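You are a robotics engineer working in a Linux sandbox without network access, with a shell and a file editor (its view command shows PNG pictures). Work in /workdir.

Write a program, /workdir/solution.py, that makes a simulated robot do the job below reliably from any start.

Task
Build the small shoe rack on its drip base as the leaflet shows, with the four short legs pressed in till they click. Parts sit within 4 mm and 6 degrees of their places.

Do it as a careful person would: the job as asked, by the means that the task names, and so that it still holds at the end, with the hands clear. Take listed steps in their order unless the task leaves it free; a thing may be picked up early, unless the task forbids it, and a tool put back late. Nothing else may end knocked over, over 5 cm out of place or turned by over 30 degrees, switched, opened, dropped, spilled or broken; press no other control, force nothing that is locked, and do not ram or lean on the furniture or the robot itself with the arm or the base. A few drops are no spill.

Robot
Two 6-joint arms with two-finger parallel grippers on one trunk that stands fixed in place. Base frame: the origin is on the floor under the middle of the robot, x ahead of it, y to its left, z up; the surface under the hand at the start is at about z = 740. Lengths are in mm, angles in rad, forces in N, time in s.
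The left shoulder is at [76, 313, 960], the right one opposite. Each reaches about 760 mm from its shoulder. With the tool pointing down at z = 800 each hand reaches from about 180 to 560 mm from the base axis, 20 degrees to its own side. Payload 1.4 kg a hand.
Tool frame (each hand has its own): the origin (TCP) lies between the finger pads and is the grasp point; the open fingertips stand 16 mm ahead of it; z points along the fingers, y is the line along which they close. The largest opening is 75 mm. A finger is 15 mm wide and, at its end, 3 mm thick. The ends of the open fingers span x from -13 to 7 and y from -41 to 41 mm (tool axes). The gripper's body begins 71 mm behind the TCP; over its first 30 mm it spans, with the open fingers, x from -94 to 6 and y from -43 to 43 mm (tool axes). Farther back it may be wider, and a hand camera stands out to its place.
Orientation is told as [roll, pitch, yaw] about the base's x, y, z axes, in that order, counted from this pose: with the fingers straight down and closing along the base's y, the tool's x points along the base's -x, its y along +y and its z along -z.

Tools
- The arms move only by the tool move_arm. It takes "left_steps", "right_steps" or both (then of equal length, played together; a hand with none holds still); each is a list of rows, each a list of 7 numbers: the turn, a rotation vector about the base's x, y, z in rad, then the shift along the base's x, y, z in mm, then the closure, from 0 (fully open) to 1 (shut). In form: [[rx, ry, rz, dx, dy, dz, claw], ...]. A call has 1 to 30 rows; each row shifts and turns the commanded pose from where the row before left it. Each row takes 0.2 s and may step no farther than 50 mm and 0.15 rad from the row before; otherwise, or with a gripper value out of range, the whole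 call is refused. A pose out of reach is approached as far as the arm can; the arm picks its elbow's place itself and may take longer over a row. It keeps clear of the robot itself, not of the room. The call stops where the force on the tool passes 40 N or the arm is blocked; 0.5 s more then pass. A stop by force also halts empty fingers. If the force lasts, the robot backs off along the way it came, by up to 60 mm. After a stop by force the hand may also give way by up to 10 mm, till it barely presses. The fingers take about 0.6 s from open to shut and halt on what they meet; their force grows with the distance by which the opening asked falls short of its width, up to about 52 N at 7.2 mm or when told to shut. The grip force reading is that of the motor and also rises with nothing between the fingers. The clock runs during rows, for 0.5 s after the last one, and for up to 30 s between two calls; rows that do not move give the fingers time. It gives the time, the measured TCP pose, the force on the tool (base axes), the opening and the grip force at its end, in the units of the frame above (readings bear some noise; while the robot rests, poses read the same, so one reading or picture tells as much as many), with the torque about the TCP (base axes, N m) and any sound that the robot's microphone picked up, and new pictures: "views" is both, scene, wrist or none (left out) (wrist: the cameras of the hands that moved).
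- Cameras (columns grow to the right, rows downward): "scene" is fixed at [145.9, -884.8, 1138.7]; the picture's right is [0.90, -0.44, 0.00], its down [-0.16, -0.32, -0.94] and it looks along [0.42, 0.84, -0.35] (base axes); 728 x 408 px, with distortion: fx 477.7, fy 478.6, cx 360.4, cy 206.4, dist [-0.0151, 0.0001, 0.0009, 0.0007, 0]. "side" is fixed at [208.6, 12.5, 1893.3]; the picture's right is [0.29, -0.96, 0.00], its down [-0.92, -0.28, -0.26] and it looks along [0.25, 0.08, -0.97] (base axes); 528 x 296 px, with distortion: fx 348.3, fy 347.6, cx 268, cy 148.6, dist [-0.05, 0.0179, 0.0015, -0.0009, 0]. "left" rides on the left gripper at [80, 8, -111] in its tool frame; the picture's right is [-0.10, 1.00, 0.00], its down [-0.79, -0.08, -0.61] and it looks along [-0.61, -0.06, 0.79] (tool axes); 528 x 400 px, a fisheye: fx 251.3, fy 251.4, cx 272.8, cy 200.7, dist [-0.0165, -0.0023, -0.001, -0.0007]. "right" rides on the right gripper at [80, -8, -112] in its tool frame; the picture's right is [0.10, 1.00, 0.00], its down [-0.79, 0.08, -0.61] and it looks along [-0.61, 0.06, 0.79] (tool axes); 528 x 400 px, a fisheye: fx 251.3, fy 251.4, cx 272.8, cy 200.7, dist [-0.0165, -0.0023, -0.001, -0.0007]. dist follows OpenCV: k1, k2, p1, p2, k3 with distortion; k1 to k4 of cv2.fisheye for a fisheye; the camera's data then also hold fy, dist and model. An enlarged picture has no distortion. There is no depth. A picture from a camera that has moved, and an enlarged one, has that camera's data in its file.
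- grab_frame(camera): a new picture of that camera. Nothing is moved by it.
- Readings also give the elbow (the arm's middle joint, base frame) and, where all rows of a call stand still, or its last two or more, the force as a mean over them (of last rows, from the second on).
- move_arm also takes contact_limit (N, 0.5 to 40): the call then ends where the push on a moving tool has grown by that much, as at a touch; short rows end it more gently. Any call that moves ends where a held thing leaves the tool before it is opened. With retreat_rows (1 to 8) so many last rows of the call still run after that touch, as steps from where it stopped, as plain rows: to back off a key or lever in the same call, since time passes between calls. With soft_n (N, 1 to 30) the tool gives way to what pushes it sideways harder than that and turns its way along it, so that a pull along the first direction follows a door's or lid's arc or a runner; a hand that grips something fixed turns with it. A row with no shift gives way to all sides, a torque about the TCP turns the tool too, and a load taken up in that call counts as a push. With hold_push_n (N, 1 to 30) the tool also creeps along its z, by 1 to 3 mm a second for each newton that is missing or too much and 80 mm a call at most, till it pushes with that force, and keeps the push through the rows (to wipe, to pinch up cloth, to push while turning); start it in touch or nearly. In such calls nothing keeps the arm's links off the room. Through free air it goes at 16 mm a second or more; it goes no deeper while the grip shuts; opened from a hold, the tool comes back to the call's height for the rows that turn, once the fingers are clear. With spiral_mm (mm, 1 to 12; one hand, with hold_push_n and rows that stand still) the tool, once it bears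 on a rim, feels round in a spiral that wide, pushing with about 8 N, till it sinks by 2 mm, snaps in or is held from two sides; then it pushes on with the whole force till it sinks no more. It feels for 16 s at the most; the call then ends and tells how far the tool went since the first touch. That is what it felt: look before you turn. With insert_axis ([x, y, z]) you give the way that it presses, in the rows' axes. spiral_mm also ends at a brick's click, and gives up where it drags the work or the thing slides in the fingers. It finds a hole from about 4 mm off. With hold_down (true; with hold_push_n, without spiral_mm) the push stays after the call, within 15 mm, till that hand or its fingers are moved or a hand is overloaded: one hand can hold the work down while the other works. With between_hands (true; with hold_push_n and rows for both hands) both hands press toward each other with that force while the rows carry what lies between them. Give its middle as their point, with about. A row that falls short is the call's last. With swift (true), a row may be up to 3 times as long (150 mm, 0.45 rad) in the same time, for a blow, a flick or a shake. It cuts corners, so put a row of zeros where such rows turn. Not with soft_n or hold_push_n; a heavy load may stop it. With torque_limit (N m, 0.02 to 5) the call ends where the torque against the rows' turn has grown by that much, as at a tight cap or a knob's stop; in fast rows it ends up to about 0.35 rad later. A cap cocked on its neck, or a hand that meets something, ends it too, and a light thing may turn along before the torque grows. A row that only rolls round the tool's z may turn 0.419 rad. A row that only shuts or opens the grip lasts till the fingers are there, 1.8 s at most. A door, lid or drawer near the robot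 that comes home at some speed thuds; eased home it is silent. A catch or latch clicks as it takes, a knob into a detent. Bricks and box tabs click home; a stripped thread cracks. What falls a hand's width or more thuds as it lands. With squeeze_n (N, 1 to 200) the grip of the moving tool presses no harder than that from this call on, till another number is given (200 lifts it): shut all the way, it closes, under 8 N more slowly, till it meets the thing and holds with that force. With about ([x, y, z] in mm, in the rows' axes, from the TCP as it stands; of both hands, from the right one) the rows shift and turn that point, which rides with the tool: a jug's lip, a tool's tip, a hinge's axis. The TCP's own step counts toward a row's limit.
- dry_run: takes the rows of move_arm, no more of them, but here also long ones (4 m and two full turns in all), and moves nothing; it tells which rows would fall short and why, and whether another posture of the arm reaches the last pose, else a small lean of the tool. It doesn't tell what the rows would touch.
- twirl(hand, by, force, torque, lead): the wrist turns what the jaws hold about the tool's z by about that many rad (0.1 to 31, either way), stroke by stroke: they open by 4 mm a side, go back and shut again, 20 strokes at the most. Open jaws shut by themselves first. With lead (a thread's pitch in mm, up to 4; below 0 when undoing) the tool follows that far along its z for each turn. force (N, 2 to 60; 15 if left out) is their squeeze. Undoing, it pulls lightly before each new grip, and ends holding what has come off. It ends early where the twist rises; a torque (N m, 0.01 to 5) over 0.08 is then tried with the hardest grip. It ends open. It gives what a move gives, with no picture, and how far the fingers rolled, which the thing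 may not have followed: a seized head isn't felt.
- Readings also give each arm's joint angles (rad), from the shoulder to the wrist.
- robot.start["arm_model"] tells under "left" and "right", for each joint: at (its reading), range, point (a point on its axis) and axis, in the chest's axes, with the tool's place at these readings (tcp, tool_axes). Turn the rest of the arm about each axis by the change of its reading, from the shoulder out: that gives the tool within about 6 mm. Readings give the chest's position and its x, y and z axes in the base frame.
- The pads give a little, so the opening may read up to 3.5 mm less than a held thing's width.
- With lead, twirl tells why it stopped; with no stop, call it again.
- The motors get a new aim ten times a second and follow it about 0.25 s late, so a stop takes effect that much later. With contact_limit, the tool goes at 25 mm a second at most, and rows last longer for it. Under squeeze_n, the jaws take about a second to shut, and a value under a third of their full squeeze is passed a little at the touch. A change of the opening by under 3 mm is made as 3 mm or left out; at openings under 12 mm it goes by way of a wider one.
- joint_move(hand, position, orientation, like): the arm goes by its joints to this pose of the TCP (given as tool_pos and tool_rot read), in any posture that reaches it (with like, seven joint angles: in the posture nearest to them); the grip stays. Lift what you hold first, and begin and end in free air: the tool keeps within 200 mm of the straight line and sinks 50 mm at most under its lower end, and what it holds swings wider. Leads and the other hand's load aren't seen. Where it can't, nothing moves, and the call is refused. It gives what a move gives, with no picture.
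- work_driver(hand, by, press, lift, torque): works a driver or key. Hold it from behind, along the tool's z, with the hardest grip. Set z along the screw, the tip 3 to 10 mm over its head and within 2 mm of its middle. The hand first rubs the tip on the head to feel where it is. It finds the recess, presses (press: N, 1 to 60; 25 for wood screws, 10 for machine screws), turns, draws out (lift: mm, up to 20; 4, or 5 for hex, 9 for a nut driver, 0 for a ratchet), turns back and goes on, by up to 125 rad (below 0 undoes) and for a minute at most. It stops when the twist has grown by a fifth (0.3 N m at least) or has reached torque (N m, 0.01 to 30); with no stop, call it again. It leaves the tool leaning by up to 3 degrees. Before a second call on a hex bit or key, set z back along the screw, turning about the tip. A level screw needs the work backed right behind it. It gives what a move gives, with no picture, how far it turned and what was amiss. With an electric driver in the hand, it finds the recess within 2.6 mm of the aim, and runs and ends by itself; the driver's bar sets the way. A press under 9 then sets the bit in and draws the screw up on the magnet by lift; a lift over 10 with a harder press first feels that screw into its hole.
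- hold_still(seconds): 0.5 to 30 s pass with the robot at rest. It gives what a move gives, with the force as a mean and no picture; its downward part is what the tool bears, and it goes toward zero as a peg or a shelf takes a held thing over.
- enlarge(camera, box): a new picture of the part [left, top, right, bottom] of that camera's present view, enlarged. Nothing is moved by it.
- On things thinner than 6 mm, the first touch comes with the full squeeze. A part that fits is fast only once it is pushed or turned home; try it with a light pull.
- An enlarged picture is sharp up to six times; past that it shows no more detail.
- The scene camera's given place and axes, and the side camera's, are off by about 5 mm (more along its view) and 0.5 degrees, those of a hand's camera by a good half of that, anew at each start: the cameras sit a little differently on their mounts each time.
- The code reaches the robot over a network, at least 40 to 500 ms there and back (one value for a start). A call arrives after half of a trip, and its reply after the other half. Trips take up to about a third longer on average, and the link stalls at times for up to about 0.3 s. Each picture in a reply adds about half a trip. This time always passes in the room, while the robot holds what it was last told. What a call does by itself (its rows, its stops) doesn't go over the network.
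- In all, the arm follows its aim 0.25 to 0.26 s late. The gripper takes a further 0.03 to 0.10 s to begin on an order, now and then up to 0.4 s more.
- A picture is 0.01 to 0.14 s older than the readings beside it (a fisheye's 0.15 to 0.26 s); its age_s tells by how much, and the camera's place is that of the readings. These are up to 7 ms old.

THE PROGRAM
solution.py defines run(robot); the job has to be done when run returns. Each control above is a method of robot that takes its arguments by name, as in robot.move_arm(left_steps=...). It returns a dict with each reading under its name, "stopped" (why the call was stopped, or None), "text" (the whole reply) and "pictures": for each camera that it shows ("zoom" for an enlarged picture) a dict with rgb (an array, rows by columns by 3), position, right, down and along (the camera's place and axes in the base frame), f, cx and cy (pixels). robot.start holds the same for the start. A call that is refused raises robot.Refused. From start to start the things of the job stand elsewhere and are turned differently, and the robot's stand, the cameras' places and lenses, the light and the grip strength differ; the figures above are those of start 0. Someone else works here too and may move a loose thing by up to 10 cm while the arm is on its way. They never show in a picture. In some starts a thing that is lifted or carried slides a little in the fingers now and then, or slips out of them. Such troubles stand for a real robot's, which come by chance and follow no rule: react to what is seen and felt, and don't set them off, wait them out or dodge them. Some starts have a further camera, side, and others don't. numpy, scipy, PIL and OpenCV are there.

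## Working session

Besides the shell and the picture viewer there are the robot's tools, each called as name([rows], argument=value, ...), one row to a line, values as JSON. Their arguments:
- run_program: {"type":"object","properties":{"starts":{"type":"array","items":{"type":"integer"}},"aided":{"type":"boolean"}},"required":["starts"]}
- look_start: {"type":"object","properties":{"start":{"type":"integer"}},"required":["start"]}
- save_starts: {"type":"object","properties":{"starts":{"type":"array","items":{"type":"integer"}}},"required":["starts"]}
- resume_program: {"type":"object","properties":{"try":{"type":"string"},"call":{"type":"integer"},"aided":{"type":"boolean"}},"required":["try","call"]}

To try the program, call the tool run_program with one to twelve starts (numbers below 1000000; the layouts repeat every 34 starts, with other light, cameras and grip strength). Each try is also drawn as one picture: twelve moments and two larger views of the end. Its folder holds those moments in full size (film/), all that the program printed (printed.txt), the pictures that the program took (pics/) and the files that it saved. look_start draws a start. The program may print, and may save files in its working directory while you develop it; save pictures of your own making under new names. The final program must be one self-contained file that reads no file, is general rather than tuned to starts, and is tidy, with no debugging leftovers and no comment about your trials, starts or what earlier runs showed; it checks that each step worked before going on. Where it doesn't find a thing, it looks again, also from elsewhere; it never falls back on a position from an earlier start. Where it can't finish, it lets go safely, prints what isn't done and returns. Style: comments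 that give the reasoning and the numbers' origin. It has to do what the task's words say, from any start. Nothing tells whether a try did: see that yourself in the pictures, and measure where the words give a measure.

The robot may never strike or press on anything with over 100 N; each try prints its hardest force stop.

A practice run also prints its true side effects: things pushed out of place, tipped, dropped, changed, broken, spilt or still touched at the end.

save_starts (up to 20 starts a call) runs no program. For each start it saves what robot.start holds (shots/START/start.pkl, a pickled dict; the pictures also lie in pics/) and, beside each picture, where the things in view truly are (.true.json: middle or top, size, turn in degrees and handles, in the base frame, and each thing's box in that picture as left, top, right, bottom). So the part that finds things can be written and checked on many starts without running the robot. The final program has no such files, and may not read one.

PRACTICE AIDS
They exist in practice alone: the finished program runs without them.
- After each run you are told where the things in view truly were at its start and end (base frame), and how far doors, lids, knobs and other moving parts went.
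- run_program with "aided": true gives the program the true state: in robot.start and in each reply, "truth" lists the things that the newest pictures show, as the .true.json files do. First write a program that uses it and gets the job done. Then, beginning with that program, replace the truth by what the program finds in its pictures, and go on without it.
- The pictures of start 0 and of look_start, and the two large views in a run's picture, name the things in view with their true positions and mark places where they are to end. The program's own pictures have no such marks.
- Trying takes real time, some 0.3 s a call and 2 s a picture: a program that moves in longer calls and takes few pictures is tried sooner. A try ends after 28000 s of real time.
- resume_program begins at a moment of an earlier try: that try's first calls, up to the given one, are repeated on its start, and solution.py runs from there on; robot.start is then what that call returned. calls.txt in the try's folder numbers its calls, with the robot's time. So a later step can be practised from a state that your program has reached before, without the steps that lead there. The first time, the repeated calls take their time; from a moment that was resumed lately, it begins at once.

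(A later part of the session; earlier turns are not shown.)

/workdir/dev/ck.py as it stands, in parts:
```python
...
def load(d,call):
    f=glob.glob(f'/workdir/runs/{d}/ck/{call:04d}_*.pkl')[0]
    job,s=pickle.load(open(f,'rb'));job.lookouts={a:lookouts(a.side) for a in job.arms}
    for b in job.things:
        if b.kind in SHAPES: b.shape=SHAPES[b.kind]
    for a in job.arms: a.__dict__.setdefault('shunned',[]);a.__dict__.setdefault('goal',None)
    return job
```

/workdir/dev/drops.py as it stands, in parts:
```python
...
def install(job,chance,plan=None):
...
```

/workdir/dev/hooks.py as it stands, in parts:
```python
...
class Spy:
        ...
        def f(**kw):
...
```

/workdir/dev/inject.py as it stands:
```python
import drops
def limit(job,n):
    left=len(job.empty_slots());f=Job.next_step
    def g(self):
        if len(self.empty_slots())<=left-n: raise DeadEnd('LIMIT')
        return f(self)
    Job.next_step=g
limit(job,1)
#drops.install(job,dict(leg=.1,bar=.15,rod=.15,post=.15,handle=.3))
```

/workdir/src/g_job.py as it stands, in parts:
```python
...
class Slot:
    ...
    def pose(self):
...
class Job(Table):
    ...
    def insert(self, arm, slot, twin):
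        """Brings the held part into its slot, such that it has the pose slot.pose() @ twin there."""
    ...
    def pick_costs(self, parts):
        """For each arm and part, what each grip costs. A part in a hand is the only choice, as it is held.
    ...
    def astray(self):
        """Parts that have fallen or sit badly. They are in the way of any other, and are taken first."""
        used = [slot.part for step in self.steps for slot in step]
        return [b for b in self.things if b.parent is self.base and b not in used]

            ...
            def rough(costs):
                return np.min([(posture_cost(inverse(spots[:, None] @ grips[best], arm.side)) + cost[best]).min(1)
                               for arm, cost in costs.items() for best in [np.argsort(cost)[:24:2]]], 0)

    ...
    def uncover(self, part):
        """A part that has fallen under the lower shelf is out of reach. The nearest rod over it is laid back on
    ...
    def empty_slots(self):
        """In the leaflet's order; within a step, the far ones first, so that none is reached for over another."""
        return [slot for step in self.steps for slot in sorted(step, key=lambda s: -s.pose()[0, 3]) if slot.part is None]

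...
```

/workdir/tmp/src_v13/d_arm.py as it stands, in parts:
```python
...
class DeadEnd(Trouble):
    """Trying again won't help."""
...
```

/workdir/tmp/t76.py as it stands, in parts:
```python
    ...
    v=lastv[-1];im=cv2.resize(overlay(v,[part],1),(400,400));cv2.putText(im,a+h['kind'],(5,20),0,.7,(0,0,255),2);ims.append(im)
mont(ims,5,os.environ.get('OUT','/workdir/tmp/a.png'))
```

```bash
cd /workdir && sed -n 272,440p src/g_job.py
```

```text
        part.sigma = PLAY[slot.kind] + spread(0, 0, 2, 0.7 * (len(tips) > 1), 0, 0)
        try:
            share = self.look(arms, slot.carriers + [part], close).get(part, 1)
        except Reversed:
            share = 0
        off = apply(inv(slot.pose()) @ part.pose, tips) - tips
        part.sigma = PLAY[slot.kind]
        self.note_look('PLACED ' + slot.kind + f' {share:.2f}', off, off)
        if share < GONE - 0.05 or off[:, 2].max() > 3.5:
            slot.part, part.home = None, part.rel
            raise Trouble(f"the {slot.kind} doesn't sit in its place")
        part.facing = [0]

    def note_look(self, *a):
        pass

    # -- choosing --------------------------------------------------------------------------------
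    def pick_costs(self, parts):
        """For each arm and part, what each grip costs. A part in a hand is the only choice, as it is held.
        A pick that went wrong makes that part dearer."""
        costs = {}
        for arm in self.arms:
            if arm.held:
                same = np.arange(len(GRIPS[arm.held.kind][0])) == arm.name_grip()
                return {(arm, arm.held): np.where(same, 0, np.inf)}
        for arm, part in itertools.product(self.arms, parts):
            cost = reach_table(arm, part.kind, part.pose, GRIPS[part.kind][0], self.obstacles(), True)[0]
            costs[arm, part] = cost + 1.5 * self.tried.count(part)
        return costs

    def handovers(self, here, there):
        """Plans in which one hand picks a part and the other takes it over."""
        firsts, plans = {}, []
        picks = [(c + more, arm, k, part) for (arm, part), cost in here.items()
                 for k, (c, more) in enumerate(zip(cost, GRIPS[part.kind][1] + crowding(part.kind))) if c < np.inf]
        for _, arm, k, part in sorted(picks, key=lambda pick: pick[0]):
            firsts.setdefault((arm, k), part)
        for (arm, k), part in list(firsts.items())[:8]:
            liking, taker = GRIPS[part.kind][1], self.other(arm)
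            wanted = np.minimum(there[taker], 2 * liking + DETOUR)
            cost, *handover = plan_handover(arm, taker, part.kind, arm.grips(part.kind)[k], wanted, self.obstacles())
            plans.append((here[arm, part][k] + liking[k] + HANDOVER + cost, arm, part, k, handover))
        return plans

    def astray(self):
        """Parts that have fallen or sit badly. They are in the way of any other, and are taken first."""
        used = [slot.part for step in self.steps for slot in step]
        return [b for b in self.things if b.parent is self.base and b not in used]

    def fill(self, slot):
        """Brings a part into the slot in the easiest way, or else takes one step toward that."""
        kind, (grips, liking) = slot.kind, GRIPS[slot.kind]
        astray = [b for b in self.astray() if b.kind == kind]
        here = self.pick_costs(astray or [b for b in self.things if b.kind == kind and b.parent is not self.base])
        if not here:
            raise DeadEnd(f"no {kind} is left")
        if slot in self.steps[1]:  # bars near the base go first: they are hard to get at once the rack is tall
            gap = {bar: self.base.shape.distance(apply(inv(self.base.pose), bar.corners())).min() for _, bar in here}
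            here = {(arm, bar): cost + 2.5 * ramp(gap[bar], 20, 70) for (arm, bar), cost in here.items()}
        there = {arm: reach_table(arm, kind, slot.pose(), arm.grips(kind), self.obstacles(*astray))[0] + liking
                 for arm in self.arms}
        plans = [(cost[k] + there[arm][k], arm, part, k, None) for (arm, part), cost in here.items()
                 for k in [np.argmin(cost + there[arm])]]
        direct = min(plan[0] for plan in plans)
        if kind == "bar" and direct > 9 and self.restage(here, there, direct - 2):
            return
        if direct > (9 if kind == "bar" else 6):
            plans += self.handovers(here, there)
        cost, arm, part, k, handover = min(plans, key=lambda plan: plan[0])
        self.note(kind, cost, arm.side, grips[k], tuple(handover) if handover else None)
        if cost == np.inf:
            if kind == "bar" or not self.restage(here, there):
                raise Trouble(f"no hand can bring a {kind} to its place")
            return
        self.pick(arm, part, k)
        if handover:
            self.hand_over(arm, *handover)
        else:
            place = reach_table(arm, kind, slot.pose(), arm.grips(kind)[k, None], self.obstacles())[1][0]
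            self.insert(arm, slot, inv(slot.pose()) @ place)

    def note(self, *a):
        pass

    # -- making room -----------------------------------------------------------------------------
    def free_spots(self, part, bodies):
        """Places on the table, well clear of the bodies, where a part may be stood; a rod would roll there."""
        if part.kind == "rod":
            spots = np.array([b.pose @ notch for b in bodies if b.kind == "rest" for notch in NOTCHES]).reshape(-1, 4, 4)
            return spots[clearance(placed(raised(spots, 6), part.shape.balls), bodies) > 2]
        front = front_of(self.obstacles()) + 8
        spots = np.array([raised(on_table(x, y, yaw * DEG), -part.shape.low[2]) for x in np.arange(front, 620, 25)
                          for y in range(-425, 426, 25) for yaw in range(0, 360, 15)])
        spots = spots[placed(spots, part.shape.balls)[:, :, 0].min(1) >= front]
        return spots[side_gap(spots, part.shape.balls[::2], [b for b in bodies if b.parent is None]) > 18]

    def restage(self, here, there=None, limit=np.inf, keep_clear=()):
        """Stands one of the parts in `here` somewhere else on the table, such that taking it from there to a
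        place whose grips cost `there` costs less than the limit. Tells whether that could be done."""
        results = []
        for part in {part for _, part in here}:
            kind, (grips, liking) = part.kind, GRIPS[part.kind]
            bodies = self.obstacles(part) + list(keep_clear)
            spots = self.free_spots(part, bodies)
            before = {arm: cost + liking for (arm, p), cost in here.items() if p is part}
            after = there or {arm: liking for arm in self.arms}

            def rough(costs):
                return np.min([(posture_cost(inverse(spots[:, None] @ grips[best], arm.side)) + cost[best]).min(1)
                               for arm, cost in costs.items() for best in [np.argsort(cost)[:24:2]]], 0)

            total = rough(before) + rough(after)
            for spot in spots[[k for k in np.argsort(total)[:240:12] if total[k] < np.inf]]:
                at = {arm: reach_table(arm, kind, spot, grips, bodies) for arm in self.arms}
                onward = min((at[arm][0] + after[arm]).min() for arm in self.arms)
                results += [(cost[k] + at[arm][0][k] + onward, arm, part, k, spot, at[arm][1][k]) for arm, cost in before.items()
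                            for k in [np.argmin(cost + at[arm][0])] if onward < limit]
        cost, arm, part, k, spot, place = min(results, key=lambda r: r[0], default=(np.inf,) * 6)
        if cost < np.inf:
            self.note("restage " + part.kind, cost, arm.side, GRIPS[part.kind][0][k], spot)
            self.pick(arm, part, k)
            self.stand(arm, spot, inv(spot) @ place)
        return cost < np.inf

    def stand(self, arm, spot, twin):
        part = arm.held

        def tool(height):
            return raised(spot, height) @ twin @ inv(arm.grip.rel @ part.rel)

        self.go(arm, tool(36))
        self.look([arm])
        arm.line(tool(8), step=5)
        arm.settle(tool(8), within=2)
        arm.line(tool(-3), step=2.5, learn=0)
        now = part.pose @ inv(twin)
        self.let_go(arm, None, pose(rot_z(yaw_of(now)), [*now[:2, 3], spot[2, 3]]), NUDGED)
        self.look([arm], [part])

    def uncover(self, part):
        """A part that has fallen under the lower shelf is out of reach. The nearest rod over it is laid back on
        its rest, and is put in again later. Tells whether that could be done."""
        points = apply(inv(self.base.pose), apply(part.pose, part.shape.balls[:, :3]))
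        gaps = {slot: abs(points[:, 1].mean() - slot.y) for slot in self.steps[2] if slot.part
                and ((abs(points[:, :2] - [0, slot.y]) < [SOCKET_X, 55]).all(1) & (points[:, 2] < slot.z - TABLE)).any()}
        if not gaps:
            return False
        slot = min(gaps, key=gaps.get)
        try:
            return self.restage(self.pick_costs([slot.part]))
        finally:
            if slot.part.parent is not self.base:
                slot.part = None

    def plan_poke(self, part):
        """The cost, arm, first tool pose and push for shoving a lying part along itself to where it can be taken."""
        bodies, ends, plans = self.obstacles(part), apply(part.pose, part.shape.tubes[0, :6].reshape(2, 3)), []
        turns = [aim(yaw * DEG, lean * DEG, roll * DEG)
                 for yaw in range(0, 360, 30) for lean in (0, 20, 40) for roll in (-20, 0, 20)]
        for (near, far), length in itertools.product((ends, ends[::-1]), (25, 50, 80, 120)):
            along = unit((far - near) * [1, 1, 0])
            swept = stations(part.pose, shift(*length * along) @ part.pose, 4)
            after = min(reach_table(arm, part.kind, swept[-1], GRIPS[part.kind][0], bodies)[0].min() for arm in self.arms)
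            blocked = ramp(clearance(placed(raised(swept, 4), part.shape.balls), bodies).min(), -3, -8)
            push = (14 + length) * along  # the fingertips start 14 mm before the end, and 2 mm off its middle
            starts = np.array([pose(R, near - 14 * along + side * np.cross(EZ, along) - 2 * EZ) @ shift(0, 0, -16)
                               for R in turns for side in (-2, 2)])
            path = np.concatenate([shift(*d) @ starts for d in (30 * EZ, 0 * push, push / 2, push)])
            for arm in self.arms:
```

```bash
cd /workdir && cat src/e_plan.py
```

```text
# ------------------------------------------------------------------------------------------------
# Planning: which hand takes which part by which grip, and by which way it gets there.
# ------------------------------------------------------------------------------------------------
FAR = 30.0      # mm: gaps wider than this aren't told apart
MARGIN = 7.0    # mm between each open finger and the part
FINGERTIPS = shift(0, 0, -15)  # a grip that keeps the fingers off the table under a thin part


def clearance(balls, bodies, others=()):
    """For each set of balls in a stack, the least gap to the table, the bodies and other balls."""
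    points, radii = balls[..., :3], balls[..., 3]
    gaps = np.minimum(points[..., 2] - TABLE - radii, FAR)
    low, high = (points - radii[..., None]).min(1), (points + radii[..., None]).max(1)
    for body in bodies:
        T, shape = body.pose, body.shape
        middle, half = apply(T, (shape.low + shape.high) / 2), abs(T[:3, :3]) @ (shape.high - shape.low) / 2
        rows = np.flatnonzero(((low < middle + half + FAR) & (high > middle - half - FAR)).all(1))
        local = apply(inv(T), points[rows])
        i, j = np.nonzero(norm(np.maximum(np.maximum(shape.low - local, local - shape.high), 0)) - radii[rows] < FAR)
        for k in range(0, len(i), 20000):
            a, b = i[k:k + 20000], j[k:k + 20000]
            gaps[rows[a], b] = np.minimum(gaps[rows[a], b], shape.distance(local[a, b]) - radii[rows[a], b])
    if len(others):
        reach = others[:, 3:] + FAR
        for k in np.flatnonzero(((low < (others[:, :3] + reach).max(0)) & (high > (others[:, :3] - reach).min(0))).all(1)):
            gaps[k] = np.minimum(gaps[k], (cdist(points[k], others[:, :3]) - others[:, 3]).min(1) - radii[k])
    return gaps.min(1)


def side_gap(poses, balls, bodies):
    """For a thing of balls at each of these poses, its least gap to the bodies as seen from above."""
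    balls = placed(poses, balls)
    balls[..., 2] = TABLE + 500
    return clearance(balls, [Body("", block_shape(([*b.shape.low[:2], 0], [*b.shape.high[:2], 1000])), None, b.pose) for b in bodies])


def stand_gap(q):
    """The hand's gap to the room that the robot keeps it out of: its stand and the arm's foot.

    The sizes are those at which dry_run reports the robot's body; they hold to about 8 mm.
    """
    hand = np.array([[87, 0, -120, 10], [-3, -12, 8, 9], [-3, 12, 8, 9], [-44, 0, -166, 25]]
                    + [[x, y, -76, 21] for x in (-78, -10) for y in (-30, 30)], float)
    x, y, z, radius = np.moveaxis(placed(forward(q, "left"), hand), 2, 0)
    foot = arm_foot("left")
    blocks = np.array([[x - 175, z - 861], [np.hypot(x - foot[0], y - foot[1]) - 65, z - 1040]])
    gaps = np.hypot(*np.maximum(blocks, 0).swapaxes(0, 1)) + np.minimum(blocks.max(1), 0)
    return (gaps.min(0) - radius).min(1)


def joint_room(q):
    return np.minimum(q - JOINT_LOW, JOINT_HIGH - q)


def posture_cost(q):
    """Grows as joints near their ends, the elbow gets straight and the hand nears the stand: no room is left
    there to correct. An elbow bent by 0.6 rad leaves 23 mm of reach, one bent by 0.25 only 4."""
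    room = joint_room(q)
    good, cost = room.min(-1) > 0, np.full(q.shape[:-1], np.inf)
    q, room = q[good], room[good]
    cost[good] = (((0.12 / (room + 0.05)) ** 2 + 400 * np.maximum(0.04 - room, 0)).sum(1)
                  + 25 * ramp(q[:, 2] - FOREARM_RISE, 0.6, 0.25) ** 2 + 0.3 * q[:, 4] ** 2 + 0.05 * q[:, 5] ** 2 + gap_cost(stand_gap(q) / 2.5))
    return cost


def gap_cost(gap):
    """A gap of 3 mm is about what the hand may be off by after a look."""
    return np.where(gap > 0, (4 / np.maximum(gap - 1, 2)) ** 2 + 8 * np.maximum(3 - gap, 0), np.inf)


def make_grips(kind):
    """The tool's poses in a part's axes, and how little each is liked.

    The fingers close across the part and lean along it. A lean of 20 to 40 degrees lays the longest
    line of the part on the pads, and lets the camera see the part's end.
    """
    grips = []
    for lean in range(-60, 81, 10):
        liking = ((lean - 30) / 45) ** 2
        if kind in ("leg", "post"):
            length, depths = (LEG, (9, 16)) if kind == "leg" else (POST, (20, 36))
            grips += [(pose(aim(0, lean * DEG), [0, 0, length - s]), liking + 0.5 * (s < 12)) for s in depths]
        elif kind == "rod" and -20 <= lean <= 60:
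            grips += [(pose(aim(90 * DEG, lean * DEG), [0, y, 0]) @ shift(0, 0, -3), liking + (y / 40) ** 2)
                      for y in (-45, -20, 0)]
        elif kind == "bar" and -30 <= lean <= 60:
            grips += [(pose(aim(k * 90 * DEG, lean * DEG), [0, k * y, 27]), liking + (y / 40) ** 2)
                      for y in (-40, -20, 0, 20) for k in (-1, 1)]
        elif kind == "handle" and -20 <= lean <= 60:
            grips += [(pose(rot_y(side * DEG) @ aim(90 * DEG, lean * DEG), [0, y, HOOP_TOP]),
                       liking + (y / 45) ** 2 + (side / 60) ** 2) for y in (-35, 0, 35) for side in range(-60, 61, 15)]
        elif kind == "base" and 0 <= lean <= 50:  # a boss, by the fingertips, which stay above the rim
            grips += [(pose(aim(yaw * DEG, lean * DEG), [x, y, 26]) @ shift(0, 0, -9), liking)
                      for x in (-SOCKET_X, SOCKET_X) for y in (-SOCKET_Y, SOCKET_Y) for yaw in range(0, 360, 20)]
    grips += [(grip, 10 + abs(lean) / 30) for lean in range(-40, 51, 10) for grip in spare_grips(kind, lean * DEG)]
    return np.array([g for g, _ in grips]), np.array([liking for _, liking in grips])


def spare_grips(kind, lean):
    """Grips for a part that has fallen and lies on its side, or upside down."""
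    if kind in ("leg", "post"):
        length = SHAPES[kind].high[2]
        return [pose(aim(0, np.pi / 2 + lean), [0, 0, share * length]) @ FINGERTIPS for share in (0.2, 0.35, 0.5, 0.65, 0.8)]
    along = aim(90 * DEG, lean)
    if kind == "rod":
        return [pose(along, [0, y, 0]) @ FINGERTIPS for y in (-90, -45, 0)]
    if kind == "handle":
        return [pose(rot_y(side * DEG) @ along, [0, y, HOOP_TOP]) @ FINGERTIPS for y in (-35, 0, 35) for side in (-90, 90)]
    if kind == "bar":  # over its teeth, by the fingers' front halves, or else from below
        return [pose(rot_y(side * DEG) @ rot_z(end) @ along, [0, y * np.cos(end), 23]) @ shift(0, 0, -back)
                for side, back in ((-90, 10), (90, 10), (180, 5)) for end in (0, np.pi) for y in (-44, -20, 20)]
    return []


def make_twins(kind):
    """The changes of a part's axes that leave it looking the same."""
    spins = np.arange(24) * 15 * DEG
    if kind in ("leg", "post"):
        flip = pose(rot_x(np.pi), [0, 0, LEG if kind == "leg" else POST])
        return np.array([end @ pose(rot_z(a)) for end in (np.eye(4), flip) for a in spins])
    if kind == "rod":
        return np.array([pose(rot_z(end) @ rot_y(a)) for end in (0, np.pi) for a in spins])
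    return np.array([pose(rot_z(end)) for end in ((0,) if kind == "bar" else (0, np.pi))])


GRIPS = {kind: make_grips(kind) for kind in WIDTH}
TWINS = {kind: make_twins(kind) for kind in WIDTH}
LIFT = {"bar": 36, "leg": 34, "post": 34, "rod": 26, "handle": 34}  # out of a socket, and 12 mm more
# A loose bar rolls to face the pads as they shut, so the hand may take it leaning across it: degrees, cost.
ROLLS = {0: 0.0, -10: 1.5, 10: 1.5, -18: 3.0, 18: 3.0}


def reach_table(arm, kind, place, grips, bodies=None, loose=False):
    """For each grip, the cost of holding a part at `place` and of lifting it from there, and the twin of
    `place` that gives it. Without bodies, only the joints count."""
    twins, extra = TWINS[kind], 0
    if loose and kind == "bar":
        twins = np.array([shift(0, 0, 23) @ pose(rot_y(a * DEG)) @ shift(0, 0, -23) for a in ROLLS])
        extra = np.c_[list(ROLLS.values())]
    tools = (place @ twins)[:, None] @ grips
    cost = np.full(tools.shape[:2], np.inf)
    q = inverse(tools, arm.side)
    near = (tools[..., 2, 2] < 0.3) & (joint_room(q)[..., [0, 1, 3, 4, 5]].min(-1) > -0.25)
    if near.any():
        cost[near] = sum(posture_cost(arm.calibration.joints(raised(tools[near], z), 2)) for z in (0, LIFT[kind])) / 2
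    good = np.isfinite(cost)
    if bodies is not None and good.any():
        q = arm.calibration.joints(tools[good], 3)
        balls = arm.balls(q, WIDTH[kind] + 2 * MARGIN, loaded=False)
        gap = np.min([clearance(balls + [0, 0, z, 0], bodies) for z in (0, 18, LIFT[kind])], 0)
        cost[good] += gap_cost(gap) + arm.dislike(q)
    return (cost + extra).min(0), place @ twins[(cost + extra).argmin(0)]


def crowding(kind):
    """For each grip, a cost for taking up the half of the part that the other hand needs in a handover."""
    balls = placed(GRIPS[kind][0], hand_balls(WIDTH[kind]))
    along = balls[..., 1] if kind in ("handle", "rod", "bar") else SHAPES[kind].high[2] / 2 - balls[..., 2]
    return np.maximum((along + balls[..., 3]).max(1) + 6, 0) / 10


def meeting_poses(side, bodies):
    """Tool poses in the free room before the chest, where both hands reach with ease, and their costs: a part
    that slips should fall on the table, and not far."""
    places = np.array([[[x, 0, z, 110]] for x in (330, 420, 500) for z in (900, 980, 1060, 1140)], float)
    gaps = clearance(places, bodies)
    places = places[gaps >= min(gaps.max(), 0), 0, :3]
    turns = [aim(-SIDE[side] * yaw * DEG, tilt * DEG) @ rot_z(roll * DEG)
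             for yaw in range(0, 91, 15) for tilt in range(15, 106, 15) for roll in range(-105, 106, 15)]
    costs = (places[:, 2] - 900) / 300 + ramp(places[:, 0] - front_of(bodies), 60, 0)
    return np.array([pose(R, place) for place in places for R in turns]), np.repeat(costs, len(turns))


def front_of(bodies):
    """The least x to which the table is known to reach."""
    return min(b.corners()[:, 0].min() for b in bodies if b.parent is None)


def parked(arm):
    """Joint angles with the hand high up and off to its own side."""
    k = SIDE[arm.side]
    return inverse(pose(aim(k * 10 * DEG, 30 * DEG), [350, k * 430, 1060]), arm.side)


def plan_handover(giver, taker, kind, grip, wanted, bodies):
    """The giver holds a part by `grip`; `wanted` is what each grip would cost the taker afterward.
    Returns the cost, the giver's pose, and the part's twin and the grip for the taker."""
    grips, opening = GRIPS[kind][0], WIDTH[kind] + 2 * MARGIN
    choice = [k for k in np.argsort(wanted + crowding(kind))[:24] if np.isfinite(wanted[k])]
    pairs = np.array(list(itertools.product(range(len(TWINS[kind])), choice)), int).reshape(-1, 2)
    relative = inv(grip) @ TWINS[kind][pairs[:, 0]] @ grips[pairs[:, 1]]
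    balls = np.r_[hand_balls(WIDTH[kind]), hand_balls(opening)[:52]]
    cost = wanted[pairs[:, 1]]
    for width in (WIDTH[kind], opening):  # lifted by 2 m, the table doesn't count
        gap = clearance(placed(raised(relative, 2000), hand_balls(width)), [], balls + [0, 0, 2000, 0])
        cost = cost + gap_cost(gap - 3) / 2
    best = [k for k in np.argsort(cost)[:150] if np.isfinite(cost[k])]
    meetings, own = meeting_poses(giver.side, bodies)
    q = giver.calibration.joints(meetings, 2)
    own = own + posture_cost(q) + giver.dislike(q)
    easy = np.argsort(own)[:min(225000 // max(len(best), 1), np.isfinite(own).sum())]  # as many as memory allows
    meetings, own = meetings[easy], own[easy]
    q = inverse(meetings[:, None] @ relative[best], taker.side)
    total = own[:, None] + cost[best] + posture_cost(q) + taker.dislike(q)
    order, results = np.argsort(total, None)[:np.isfinite(total).sum()], []
    ranks = np.unique(np.geomspace(1, 1e5, 600).astype(int)) - 1  # all of the best, ever fewer of the rest
    for i, j in zip(*np.unravel_index(order[ranks[ranks < len(order)]], total.shape)):
        if len(results) > 5 and total[i, j] > min(r[0] for r in results) - 1:
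            break
        tools = meetings[i] @ relative[best[j]] @ np.array([np.eye(4), shift(0, 0, -45)])
        mine, theirs = giver.calibration.joints(meetings[i:i + 1]), taker.calibration.joints(tools)
        fixed, moving = giver.balls(mine, opening, loaded=False), taker.balls(theirs, opening)
        room = min(clearance(fixed, bodies).min(), clearance(moving, bodies).min(),
                   clearance(moving[:, -2 - LINKS:], [], fixed[0]).min(), clearance(fixed[:, -2 - LINKS:], [], moving[0]).min())
        if room > 20:  # a taker that has to get around the giver may find no way
            coming = taker.balls(np.linspace(parked(taker), theirs[1], 15), opening)
            around_giver = 4 * (clearance(coming, [], fixed[0]).min() < 5)
            twin, k = pairs[best[j]]
            results.append((own[i] + cost[best[j]] + (posture_cost(theirs) + taker.dislike(theirs)).mean() + around_giver,
                            meetings[i], TWINS[kind][twin], grips[k]))
    return min(results, key=lambda r: r[0], default=(np.inf,))


def waypoints(arm, ends, count):
    """Joint angles through which a way between two ends may lead: poses above and behind them, and `count`
    random ones, each between the ends and around them."""
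    rng, tools = np.random.default_rng(len(arm.shunned)), arm.calibration.true(ends)
    poses = [moved(T, np.r_[up * EZ - back * unit((T[:3, 3] - arm_foot(arm.side)) * [1, 1, 0]), 0, 0, 0])
             for T in tools for up, back in ((25, 0), (60, 0), (110, 0), (25, 40), (70, 70), (150, 50), (200, 120))]
    poses += [T @ shift(0, 0, -back) for T in tools for back in (40, 100)]
    steps = rng.normal([-20, 0, 50, 0, 0, 0], [60, 60, 50, 0.2, 0.2, 0.2], (count, 6)) * rng.uniform(0.2, 2, (count, 1))
    around = arm.calibration.joints(np.r_[poses, moved(tools[np.arange(count) % 2], steps)])
    between = ends[0] + rng.random((count, 1)) * (ends[1] - ends[0])
    between += rng.normal([0, -0.3, -0.1, 0, 0, 0], [0.2, 0.25, 0.3, 0.4, 0.2, 0.3], (count, 6))
    return np.clip(np.r_[around, between], JOINT_LOW + 0.03, JOINT_HIGH - 0.03)


def hazard(arm, q, bodies):
    """How ill the held part would fall at these joint angles: off the table's front, out of reach, or far down."""
    if not arm.held:
        return np.zeros(len(q))
    x, _, z = placed(arm.calibration.true(q) @ arm.grip.rel @ arm.held.rel, arm.held.shape.balls).T[:3]
    return 6 * ramp(x.min(0) - front_of(bodies), 90, -30) ** 2 + 2 * ramp(x.mean(0), 600, 720) + (z.min(0) - TABLE) / 150


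def cheapest(costs, passable, rounds):
    """The cheapest passable chain of legs from node 0 to node 1, or None. Only the legs of the chain that
    is the cheapest so far are checked; blocked ones are struck from the costs."""
    for _ in range(rounds):
        before, route = dijkstra(costs, indices=0, return_predecessors=True)[1], [1]
        if before[1] < 0:
            break
        while route[0]:
            route.insert(0, before[route[0]])
        for a, b in zip(route, route[1:]):
            if not passable(a, b):
                costs[a] *= 1.03  # the other legs from there are likely blocked as well
                costs[a, b] = costs[b, a] = 0
                break
        else:
            return route
    return None


def plan_route(arm, goal, bodies, fixed, opening=None):
    """Corners (joint angles) of a free way from where the arm is to `goal`: the shortest and safest through
    some waypoints, checked leg by leg, and as far from the bodies and the fixed balls as can be. None if there is none."""
    ends = np.array([arm.q, goal])
    levers = np.array([500, 500, 400, 250, 200, 130])  # mm that the hand moves for one rad of each joint

    def gaps(q):
        balls = arm.balls(q, opening)
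        load = balls[:, len(hand_balls(0)):-LINKS]  # the robot's body doesn't reach past x = 150
        return np.minimum(np.minimum(clearance(balls, bodies, fixed), stand_gap(q) - 6),
                          (load[..., 0] - load[..., 3]).min(1, initial=np.inf) - 150)

    def free(q, wanted):
        """Near the ends, the gap has only to grow from what it is there."""
        return gaps(q) >= np.minimum((tight + wanted / 130 * cdist(q * levers, ends * levers)).min(1), wanted)

    tight = gaps(ends) - 1.5
    for wanted, count in ((20, 30), (11, 60), (4, 120)):
        nodes = waypoints(arm, ends, count)
        nodes = np.r_[ends, nodes[free(nodes, wanted)]]
        lengths = cdist(nodes * levers, nodes * levers)
        costs, risks = 40 + lengths, hazard(arm, nodes, bodies)
        passable = functools.cache(lambda a, b: free(np.linspace(nodes[a], nodes[b], 4 + int(lengths[a, b] / 14)), wanted).all())
        route = cheapest(costs, passable, 5 * count)
        if route:
            return nodes[cheapest(costs * (1 + (risks + risks[:, None]) / 2), passable, 5 * count) or route]
    return None


def eased(arm, corners):
    """Rows along the corners that start and end each leg gently, so that no corner is cut."""
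    path = []
    for a, b in zip(corners, corners[1:]):
        balls = arm.balls(np.linspace(a, b, 6))[..., :3]
        length, done = max(norm(np.diff(balls, axis=0)).max(1).sum(), 1e-3), 0.0
        while done < length:
            done += min(7 + 0.7 * done, 5 + 0.45 * (length - done), 45)
            path.append(a + (b - a) * min(done / length, 1))
    return path
```

```bash
cd /workdir && cat tmp/t77.py; cat dev/stub_job.py; cat dev/ck.py
```

```text
import sys;sys.path.insert(0,'/workdir/dev')
from ck import *
job=load('047_start54',326)
part=job.astray()[0]
points = apply(inv(job.base.pose), apply(part.pose, part.shape.balls[:, :3]));print(points[[0,-1]])
for s in job.steps[2]:
    here=job.pick_costs([s.part]);print(s.y,s.z,[c.min() for c in here.values()])
    bodies=job.obstacles(s.part);spots=job.free_spots(s.part,bodies);print(len(spots),[ (reach_table(a,'rod',sp,GRIPS['rod'][0],bodies)[0].min().round(1)) for a in job.arms for sp in spots])
print([b.kind for b in job.things])
import sys;sys.path.insert(0,'/workdir/dev')
from hooks import *
def run(robot):
    job=None
    try:
        job=restore(robot)
        if job is None:
            job=Job(Spy(robot));job.survey();compare(job)
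        exec(open('/workdir/dev/inject.py').read(),globals(),dict(job=job))
        if getattr(job,'pending',None):
            k,b=job.pending;job.pending=None
            try: Job.recover(job,globals()[k](b or 'x'))
            except DeadEnd: raise
            except Trouble as t: print('Trying anew (resumed):',t)
        job.work();msg='DONE'
    except Exception as e: traceback.print_exc(file=sys.stdout);msg=repr(e)
    try: job.finish()
    except Exception as e: traceback.print_exc(file=sys.stdout);msg+=' FINISH '+repr(e)
    print(' '*2600+msg)
from hooks import *
import __main__,hooks
def load(d,call):
    f=glob.glob(f'/workdir/runs/{d}/ck/{call:04d}_*.pkl')[0]
    job,s=pickle.load(open(f,'rb'));job.lookouts={a:lookouts(a.side) for a in job.arms}
    for b in job.things:
        if b.kind in SHAPES: b.shape=SHAPES[b.kind]
    for a in job.arms: a.__dict__.setdefault('shunned',[]);a.__dict__.setdefault('goal',None)
    return job
```

```bash
cd /workdir && export OMP_NUM_THREADS=1 OPENBLAS_NUM_THREADS=1 && python3 - <<'E'
import sys;sys.path.insert(0,'/workdir/tmp');from ed import Ed
with Ed('src/g_job.py') as e:
    e.rep('''            total = rough(before) + rough(after)
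            for spot in spots[[k for k in np.argsort(total)[:240:12] if total[k] < np.inf]]:
''','''            if len(spots) > 20:  # too many to check each in full
                total = rough(before) + rough(after)
                spots = spots[[k for k in np.argsort(total)[:240:12] if total[k] < np.inf]]
            for spot in spots:
''')
E
cat > tmp/t78.py <<'E'
import sys;sys.path.insert(0,'/workdir/dev')
from ck import *
job=load('047_start54',326)
part=job.astray()[0]
print(min(cost.min() for cost in job.pick_costs([part]).values()))
def pick(arm,p,k): print('pick',arm.side,p.kind,k,p.pose[:3,3])
def stand(arm,spot,twin): print('stand',spot[:3,3],twin.round(2))
job.pick=pick;job.stand=stand
print(job.uncover(part))
E
python3 tmp/t78.py 2>&1 | tail -20; ls runs/046_start54/ck | tail -8; grep -n "NOTCHES" -B3 -A6 src/b_shapes.py | head -60
```

```text
27.421377466173258
== restage rod cost 2.4 right [-0. -2.  2.] z[ 0.    0.64 -0.77] -> [ 542. -400.] 76
pick right rod 20 [ 552.08 -115.4   816.3 ]
stand [ 542.08 -400.46  763.  ] [[-1.  0.  0.  0.]
 [ 0. -1.  0.  0.]
 [ 0.  0.  1.  0.]
 [ 0.  0.  0.  1.]]
True
0141_341.1.pkl
0173_414.3.pkl
0199_472.1.pkl
0232_545.9.pkl
0267_627.3.pkl
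0294_686.4.pkl
0315_742.0.pkl
0316_744.6.pkl
7-LEG, POST, PEG_R = 60.0, 130.0, 6.0
8-BAR_HEIGHT, POCKET_FLOOR, POCKET_PITCH = 44.0, 24.0, 40.0
9-ROD, ROD_R = 317.0, 5.0
10:NOTCHES = np.array([shift(x, 0, 23) for x in np.linspace(-95, 95, 6)])  # where the rods lie on their rest
11-HOOP_TOP, HOOP_R, HOOP_BEND, HOOP_PEG = 67.0, 7.3, 20.0, 24.0
12-HOLDER_TOP, HOLDER_FLOOR = 22.0, 6.0
13-HOLDER_ROWS = {"leg": -90.0, "post": 90.0, "handle": (-35.0, 30.0)}
14-
15-
16-def pierces(low, high, rays, reach):
```

```bash
cd /workdir && echo 046 > dev/from.txt && cat > dev/inject.py <<'E'
import drops
def limit(job,n):
    left=len(job.empty_slots());f=Job.next_step
    def g(self):
        if len(self.empty_slots())<=left-n: raise DeadEnd('LIMIT')
        return f(self)
    Job.next_step=g
limit(job,1)
#drops.install(job,dict(leg=.1,bar=.15,rod=.15,post=.15,handle=.3))
E
cp dev/stub_job.py solution.py; sed -n 1,200p dev/hooks.py | grep -n "def restore" -A22; sed -n 312,320p runs/046_start54/calls.txt | cut -c1-150
```

```text
87:def restore(robot):
88-    t=robot.start['time']
89-    if not t: return None
90-    src=open('/workdir/dev/from.txt').read().split()[0]
91-    f=min(glob.glob(f'/workdir/runs/{src}_start{start_number()}/ck/*.pkl'),key=lambda f:abs(float(f[:-4].split('_')[-1])-t));print('RESTORE',f,t)
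92-    job,s=pickle.load(open(f,'rb'));S.update(s);job.robot=Spy(robot);job.lookouts={a:lookouts(a.side) for a in job.arms}
93-    for a in job.arms: a.robot=job.robot;a.__dict__.setdefault('shunned',[]);a.__dict__.setdefault('goal',None);a.view=View(a.view.lens,a.eye)
94-    job.__dict__.setdefault('doubted',[]);[setattr(b,'facing',[0] if b.facing==np.inf else [0,-b.facing,-b.facing,-b.facing][:2 if b.parent is None else 4]) for b in job.things+sum(job.lost,[]) if np.isscalar(b.facing)];job.__dict__.setdefault('base_stays',any(s.part for s in job.steps[0]))
95-    for b in job.things:
96-        if b.kind in SHAPES: b.shape=SHAPES[b.kind]
97-    return job
98-@hook(Job,'next_step')
99-def _(f,self,*a,**k):
100-    checkpoint(self);return f(self,*a,**k)
101-@hook(Job,'recover')
102-def _(f,self,trouble):
103-    self.pending=(type(trouble).__name__,getattr(trouble,'body',None));checkpoint(self);self.pending=None;return f(self,trouble)
104-def _nh(self,part,maps,views,agreed,lead):
105-    (h,t)=tally(views,[part]);print(f"   hunt {part.kind} at {fmt(part.pose[:3,3])} z{fmt(part.pose[:3,2])} y{fmt(part.pose[:3,1])} hit {h:.0f}/{t:.0f} agreed {agreed} lead {lead:.0f} cpu {time.process_time():.0f}",flush=True)
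106-    os.makedirs('hunt',exist_ok=True);n=len(glob.glob('hunt/*.jpg'))
107-    ims=[overlay(v,[part],1.3) for v in views[-2:]]+[cv2.resize(cv2.cvtColor(((maps[-1][1]+1)*127).astype(np.uint8),cv2.COLOR_GRAY2BGR),None,fx=2.6,fy=2.6)]
108-    mont(ims,3,f'hunt/{n:02d}.jpg')
109-Table.note_hunt=_nh
312 733.2 s move_arm
313 734.8 s move_arm
314 736.8 s move_arm
315 742.0 s move_arm
316 744.6 s move_arm
317 745.4 s joint_move
318 746.2 s joint_move
319 752.8 s move_arm
320 752.9 s grab_frame
```

resume_program(try="046_start54", call=316, aided=true)

```text
start 54: the program ran to its end; ended at 866 s after 49 calls; force stops 0; side effects: none; picture: runs/049_start54/film.png
truly, at the start (base frame, mm): drip base middle [595.0, -110.0, 754.0], turned -85.0 degrees; long post middle [622.0, 382.0, 811.0], turned -64.0 degrees; long post middle [643.0, 340.0, 811.0], turned -64.0 degrees; long post middle [664.0, 299.0, 811.0], turned -64.0 degrees; long post middle [684.0, 257.0, 811.0], turned -64.0 degrees; side bar middle [368.0, 11.0, 762.0], turned 2.0 degrees; side bar middle [388.0, -219.0, 762.0], turned 178.0 degrees; shelf rod middle [556.0, -363.0, 763.0], turned -14.0 degrees; shelf rod middle [546.0, -400.0, 763.0], turned -14.0 degrees; shelf rod middle [537.0, -437.0, 763.0], turned -14.0 degrees; side bar middle [426.0, 45.0, 762.0], turned 168.0 degrees; side bar middle [437.0, -185.0, 762.0], turned 6.0 degrees; shelf rod middle [528.0, -474.0, 763.0], turned -14.0 degrees; shelf rod middle [519.0, -510.0, 763.0], turned -14.0 degrees; shelf rod middle [510.0, -547.0, 763.0], turned -14.0 degrees; hoop handle middle [541.0, 264.0, 784.0], turned 26.0 degrees
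truly, at the end (base frame, mm): drip base middle [595.0, -110.0, 754.0], turned -85.0 degrees; long post middle [469.0, -242.0, 755.0], turned -104.0 degrees; long post middle [678.0, -258.0, 877.0], turned 125.0 degrees; long post middle [663.0, 298.0, 811.0], turned -64.0 degrees; long post middle [683.0, 256.0, 811.0], turned -64.0 degrees; side bar middle [368.0, 11.0, 762.0], turned 2.0 degrees; side bar middle [388.0, -219.0, 762.0], turned 178.0 degrees; shelf rod middle [595.0, -109.0, 817.0], turned 95.0 degrees; shelf rod middle [634.0, -107.0, 817.0], turned 95.0 degrees; shelf rod middle [537.0, -436.0, 763.0], turned -14.0 degrees; side bar middle [609.0, -264.0, 810.0], turned 95.0 degrees; side bar middle [581.0, 45.0, 810.0], turned -85.0 degrees; shelf rod middle [528.0, -473.0, 763.0], turned -14.0 degrees; shelf rod middle [555.0, -113.0, 817.0], turned 95.0 degrees; shelf rod middle [510.0, -547.0, 763.0], turned -14.0 degrees; hoop handle middle [540.0, 263.0, 784.0], turned 26.0 degrees
                                                                                                                                                                                                                                                                                                                                                                                                                                                                                                                                                                                                                                                                                                                                                                                                                                                                                                                                                                                                                                                                                                                                                                                                                                                                                                                                                                                                                            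                                                                                                                                                                                                                                                                                                                                                                                                                                                                                                                                                                                                                                                                                                                                                                                                                                                                                                                                                                                                                                                                                                                                                       DeadEnd('LIMIT')
```

```bash
cd /workdir && W=170 bash tmp/dig.sh 049_start54 | tail -40; cat tmp/dig.sh
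```

```text
#### 049_start54
Trying anew (resumed): something is between the right hand's fingers
== post cost 4.7 left [ 0. 0. 110.] z[ 0.64 0. -0.77] HANDOVER [420. 0. 900.] z[ 0.84 -0.48 -0.26] [ 0. 0. 110.] z[ 0.77 0. -0.64]
== post cost 0.3 right [ 0. 0. 110.] z[ 0.77 0. -0.64] 
 * PLACED post 0.87 [-0.1 0.1 -0.4]
 job.work();msg='DONE'
for d in "$@"; do echo "#### $d"; grep -E "^==|Trying anew|PLACED|INSPECT|hunt|!! [^h]|Error|DONE|While|These" runs/$d/printed.txt | sed -E 's/ +/ /g' | cut -c1-${W:-140} | uniq -c | sed -E 's/^ +1 //'; done
```

```bash
cd /workdir && head -20 runs/049_start54/printed.txt | cut -c1-220; echo ------; head -20 runs/047_start54/printed.txt | cut -c1-220; sed -n 314,322p runs/049_start54/calls.txt; sed -n 314,322p runs/047_start54/calls.txt; grep -n "between the" -B12 -A5 src/d_arm.py
```

```text
RESTORE /workdir/runs/046_start54/ck/0316_744.6.pkl 748.8
CHECKPOINT call 316 t 744.6 pics 71 cpu 0
    [317] relax l [0.8 -0.2 0.5 -0.1 -0.1 -0.1] bias [0.3 1.1 0.3 0.2 0.0 0.2] F [ 0.  1. -0.]
    [318] relax r [0.3 -2.1 -8.6 -0.9 0.8 -0.2] bias [0.0 0.0 0.0 0.0 0.0 0.0] F [ 4.  0. -1.]
    [318] open r 0 -> 10.8 [0.0 0.0 0.0 0.0 0.0 0.0]
    [319] open r 21 -> 20.8 [-1.4 1.4 0.8 0.1 0.1 0.3]
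Trying anew (resumed): something is between the right hand's fingers
CHECKPOINT call 319 t 753.9 pics 71 cpu 2
== post cost 4.7 left [  0.   0. 110.] z[ 0.64  0.   -0.77] HANDOVER [420.   0. 900.] z[ 0.84 -0.48 -0.26] [  0.   0. 110.] z[ 0.77  0.   -0.64]
    [320] open l 26 -> 25.4 [0.0 0.0 0.0 0.0 0.0 0.0]
    [321] open l 26 -> 25.4 [0.0 0.0 0.0 0.0 0.0 0.0]
    [321] go l [606.8 341.2 865.5] err [0.3 2.2 -0.6 -0.0 0.0 0.0] q [ 0.09  0.69  1.46  0.26 -0.06 -0.11] t 763.6
      find hand fit [607. 344.] 177 hit 303/391 worst 0.00
  [322] look38 x1 l[0.2 0.3 1.2 0.0 0.2 0.0] holder:0.35[0.1 -0.1 0.0 0.0 0.0 -0.1] post:0.78[0.1 -0.2 0.0 0.2 0.2 -0.1] base:0.68[0.2 -0.1 0.0 0.0 0.0 -0.0] 0.6s
    [323] line l [607.6 341.0 865.6] err [-0.1 1.3 -0.1 0.0 -0.1 0.2] F [-4.  1. -1.] 
    [324] line l [622.8 340.7 860.7] err [0.2 0.1 0.3 -0.1 -0.1 -0.2] F [-3. -0. -1.] 
    [325] line l [638.1 339.2 856.0] err [0.0 -0.3 0.2 -0.1 -0.3 -0.2] F [-4.  1.  0.] 
    [326] open l 0 -> 10.5 [-0.1 -0.0 0.3 0.2 0.5 0.1]
    [327] line l [638.0 338.8 890.5] err [-2.4 -0.4 -7.1 0.1 1.1 0.2] F [ 0.  1. -1.] 
    [329] go l [420.0 0.0 900.0] err [0.9 1.2 -1.9 1.1 0.4 0.6] q [-0.67  0.44  2.54 -1.17  0.18  1.62] t 781.3
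------
RESTORE /workdir/runs/046_start54/ck/0316_744.6.pkl 744.6
CHECKPOINT call 316 t 744.6 pics 71 cpu 1
    [317] relax l [0.5 -0.2 -0.1 -0.0 -0.0 -0.2] bias [0.3 1.1 0.3 0.2 0.0 0.2] F [-0. -2. -0.]
    [318] relax r [-0.8 2.2 -0.2 0.0 0.3 0.2] bias [0.0 0.0 0.0 0.0 0.0 0.0] F [ 2. -1.  0.]
    [318] open r 0 -> 0.0 [0.0 0.0 0.0 0.0 0.0 0.0]
    [319] open r 0 -> 0.0 [0.0 0.0 0.0 0.0 0.0 0.0]
    [319] go r [525.3 -209.8 1072.1] err [0.2 -0.2 0.7 -0.0 -0.1 0.1] q [ 0.38  0.51  0.95  1.16 -0.39  0.73] t 753.5
      find hand fit [ 522. -209.] -115 hit 438/658 worst 0.00
  [320] scout38 r [-3.8 0.9 -3.2 0.5 -0.2 -0.0] known ['base', 'leaflet', 'holder', 'bar', 'rest', 'bar'] cpu 4
      find post fallen [452. -51.] 7 hit 11/41 worst 0.40
      find post fallen [323.   4.] -89 hit 11/32 worst -0.12
      find post fallen [323.  14.] 96 hit 12/31 worst -0.12
      find post fallen [ 322. -140.] -83 hit 14/33 worst -0.12
      find post fallen [311.   2.] -173 hit -6/34 worst -0.12
      find post fallen [ 675. -259.] 95 hit 2/29 worst 0.03
      find post fallen [648.  49.] -85 hit 2/10 worst 0.03
      find post fallen [ 536. -271.] 95 hit 10/22 worst 0.00
      find post fallen [508.  37.] -85 hit 7/23 worst 0.03
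   hunt post at [322.3 -140.1 743.0] z[0.0 1.0 0.1] y[1.0 -0.0 -0.0] hit 14/33 agreed 0 lead 5 cpu 5
    [320] open r 0 -> 0.0 [0.0 0.0 0.0 0.0 0.0 0.0]
314 736.8 s move_arm
315 742.0 s move_arm
316 748.8 s move_arm
317 749.7 s joint_move
318 751.0 s joint_move
319 753.9 s move_arm
320 760.1 s move_arm
321 763.6 s move_arm
322 763.7 s grab_frame
314 736.8 s move_arm
315 742.0 s move_arm
316 744.6 s move_arm
317 745.5 s joint_move
318 746.4 s joint_move
319 753.5 s move_arm
320 753.6 s grab_frame
321 759.6 s move_arm
322 759.8 s grab_frame
43-
44-    def __init__(self, side):
45-        self.side, self.looks = side, []
46-        self.solve()
47-
48-    def features(self, frames):
49-        R = frames[-1][..., :3, :3]
50-        tool = np.block([[R, 0 * R], [0 * R, R]])
51-        room = np.broadcast_to(np.diag(self.ROOM), tool.shape)
52-        return np.concatenate([jacobian(frames) * self.JOINTS, room, tool * self.TOOL], -1)
53-
54-    def likeness(self, q, age):
55:        """Covariance of the smooth and the local part between these postures and the looks'."""
56-        apart, ages = cdist(q, self.q, "sqeuclidean"), np.arange(len(self.q))[::-1]
57-        return (np.exp(-apart / 1.0)[..., None] * self.SMOOTH**2
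58-                + np.exp(-apart / 0.1 - abs(np.reshape(age, (-1, 1)) - ages) / 4)[..., None] * self.LOCAL**2)
59-
60-    def covariance(self, q, age):
--
122-    FRICTION = np.array([4, 13, 8.5, 7, 7.5, 7]) / 1000
123-    SLACK = np.array([2.8, 0, 0, 0, 1.8, 1]) / 1000
124-    STIFFNESS = np.array([80, 80, 80, 40, 10, 10]) * 1000.0
125-    SAG = spread(4, 4, 10, 0.6, 0.6, 0.6)  # how far the tool may rest off its command in free air
126-    # Swings of the command, in units of FRICTION, that die away and leave each joint amid its play.
127-    SHAKE = np.outer([1.7, 1.7, -1.45, -1.45, 1.2, 1.2, -1, -1, 0.8, 0.8, -0.6, -0.6, 0], [1, 1, -1, 1, 1, 1])
128-
129-    def __init__(self, robot, side):
130-        self.robot, self.side, self.calibration = robot, side, Calibration(side)
131-        self.hand = Body("hand")
132-        self.eye = Body("eye", None, self.hand, MOUNT[side], spread(1.6, 1.6, 3.5, 0.3, 0.3, 0.3))
133-        self.eye.wood = wood_tones(robot.start["pictures"][side])
134:        self.grip = Body("grip", None, self.hand)  # how the held part has shifted between the pads
135-        self.held, self.opening, self.clicked, self.lag = None, 75.0, False, np.zeros(6)
136-        self.goal, self.shunned = None, []  # joint angles: where it was last sent, and where things went wrong
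137-        self.view = View(robot.start["pictures"][side], self.eye)
138-        self.take_in(robot.start)
139-        locate([self.view], [self.hand], [self.eye])  # the fingers in the picture tell how the camera sits
--
155-
156-    def balls(self, q, opening=None, loaded=True):
157-        """The hand, what it holds and the arm's links as balls, for a stack of joint angles."""
158-        tool = hand_balls(self.width if opening is None else opening)
159-        if loaded and self.held:
160-            part = self.held.shape.balls
161-            tool = np.r_[tool, np.c_[apply(self.grip.rel @ self.held.rel, part[:, :3]), part[:, 3]]]
162-        frames, true = arm_frames(q, self.side), self.calibration.true(q)
163-        return np.concatenate([placed(true, tool), placed(true @ np.linalg.solve(frames[-1], frames[3]), WRIST_BALLS),
164-                               placed(frames[2], FOREARM_BALLS), placed(frames[1], UPPER_ARM_BALLS)], 1)
165-
166-    def grips(self, kind):
167:        """The grips on a part of this kind; for the held part, as it has shifted between the pads."""
168-        return GRIPS[kind][0] @ inv(self.grip.rel) if self.held else GRIPS[kind][0]
169-
170-    def name_grip(self):
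171-        """Takes the held part to be in the nearest of the listed grips, and shifted from there. Returns its number."""
172-        T, grips = self.grip.rel @ self.held.rel, GRIPS[self.held.kind][0]
--
272-            self.shake(T)
273-
274-    def set_opening(self, opening):
275-        if opening != self.opening:
276-            self.opening = opening
277-            self.send([self.command] * 4)
278-
279-    def set_empty_fingers(self, opening):
280-        before = self.opening
281-        self.set_opening(opening)
282-        if self.width > opening + 5:
283-            self.set_opening(max(before, self.width + 10))
284:            raise Trouble(f"something is between the {self.side} hand's fingers")
285-
286-    def relax(self):
287-        """Takes away any push by commanding the place where the arm is, and forgets what a contact has added
288-        to the bias. Rows only add to the robot's command; joint_move sets it, whatever it has become."""
289-        self.bias, self.play = np.clip(self.bias, -self.SAG, self.SAG), np.zeros(6)
```

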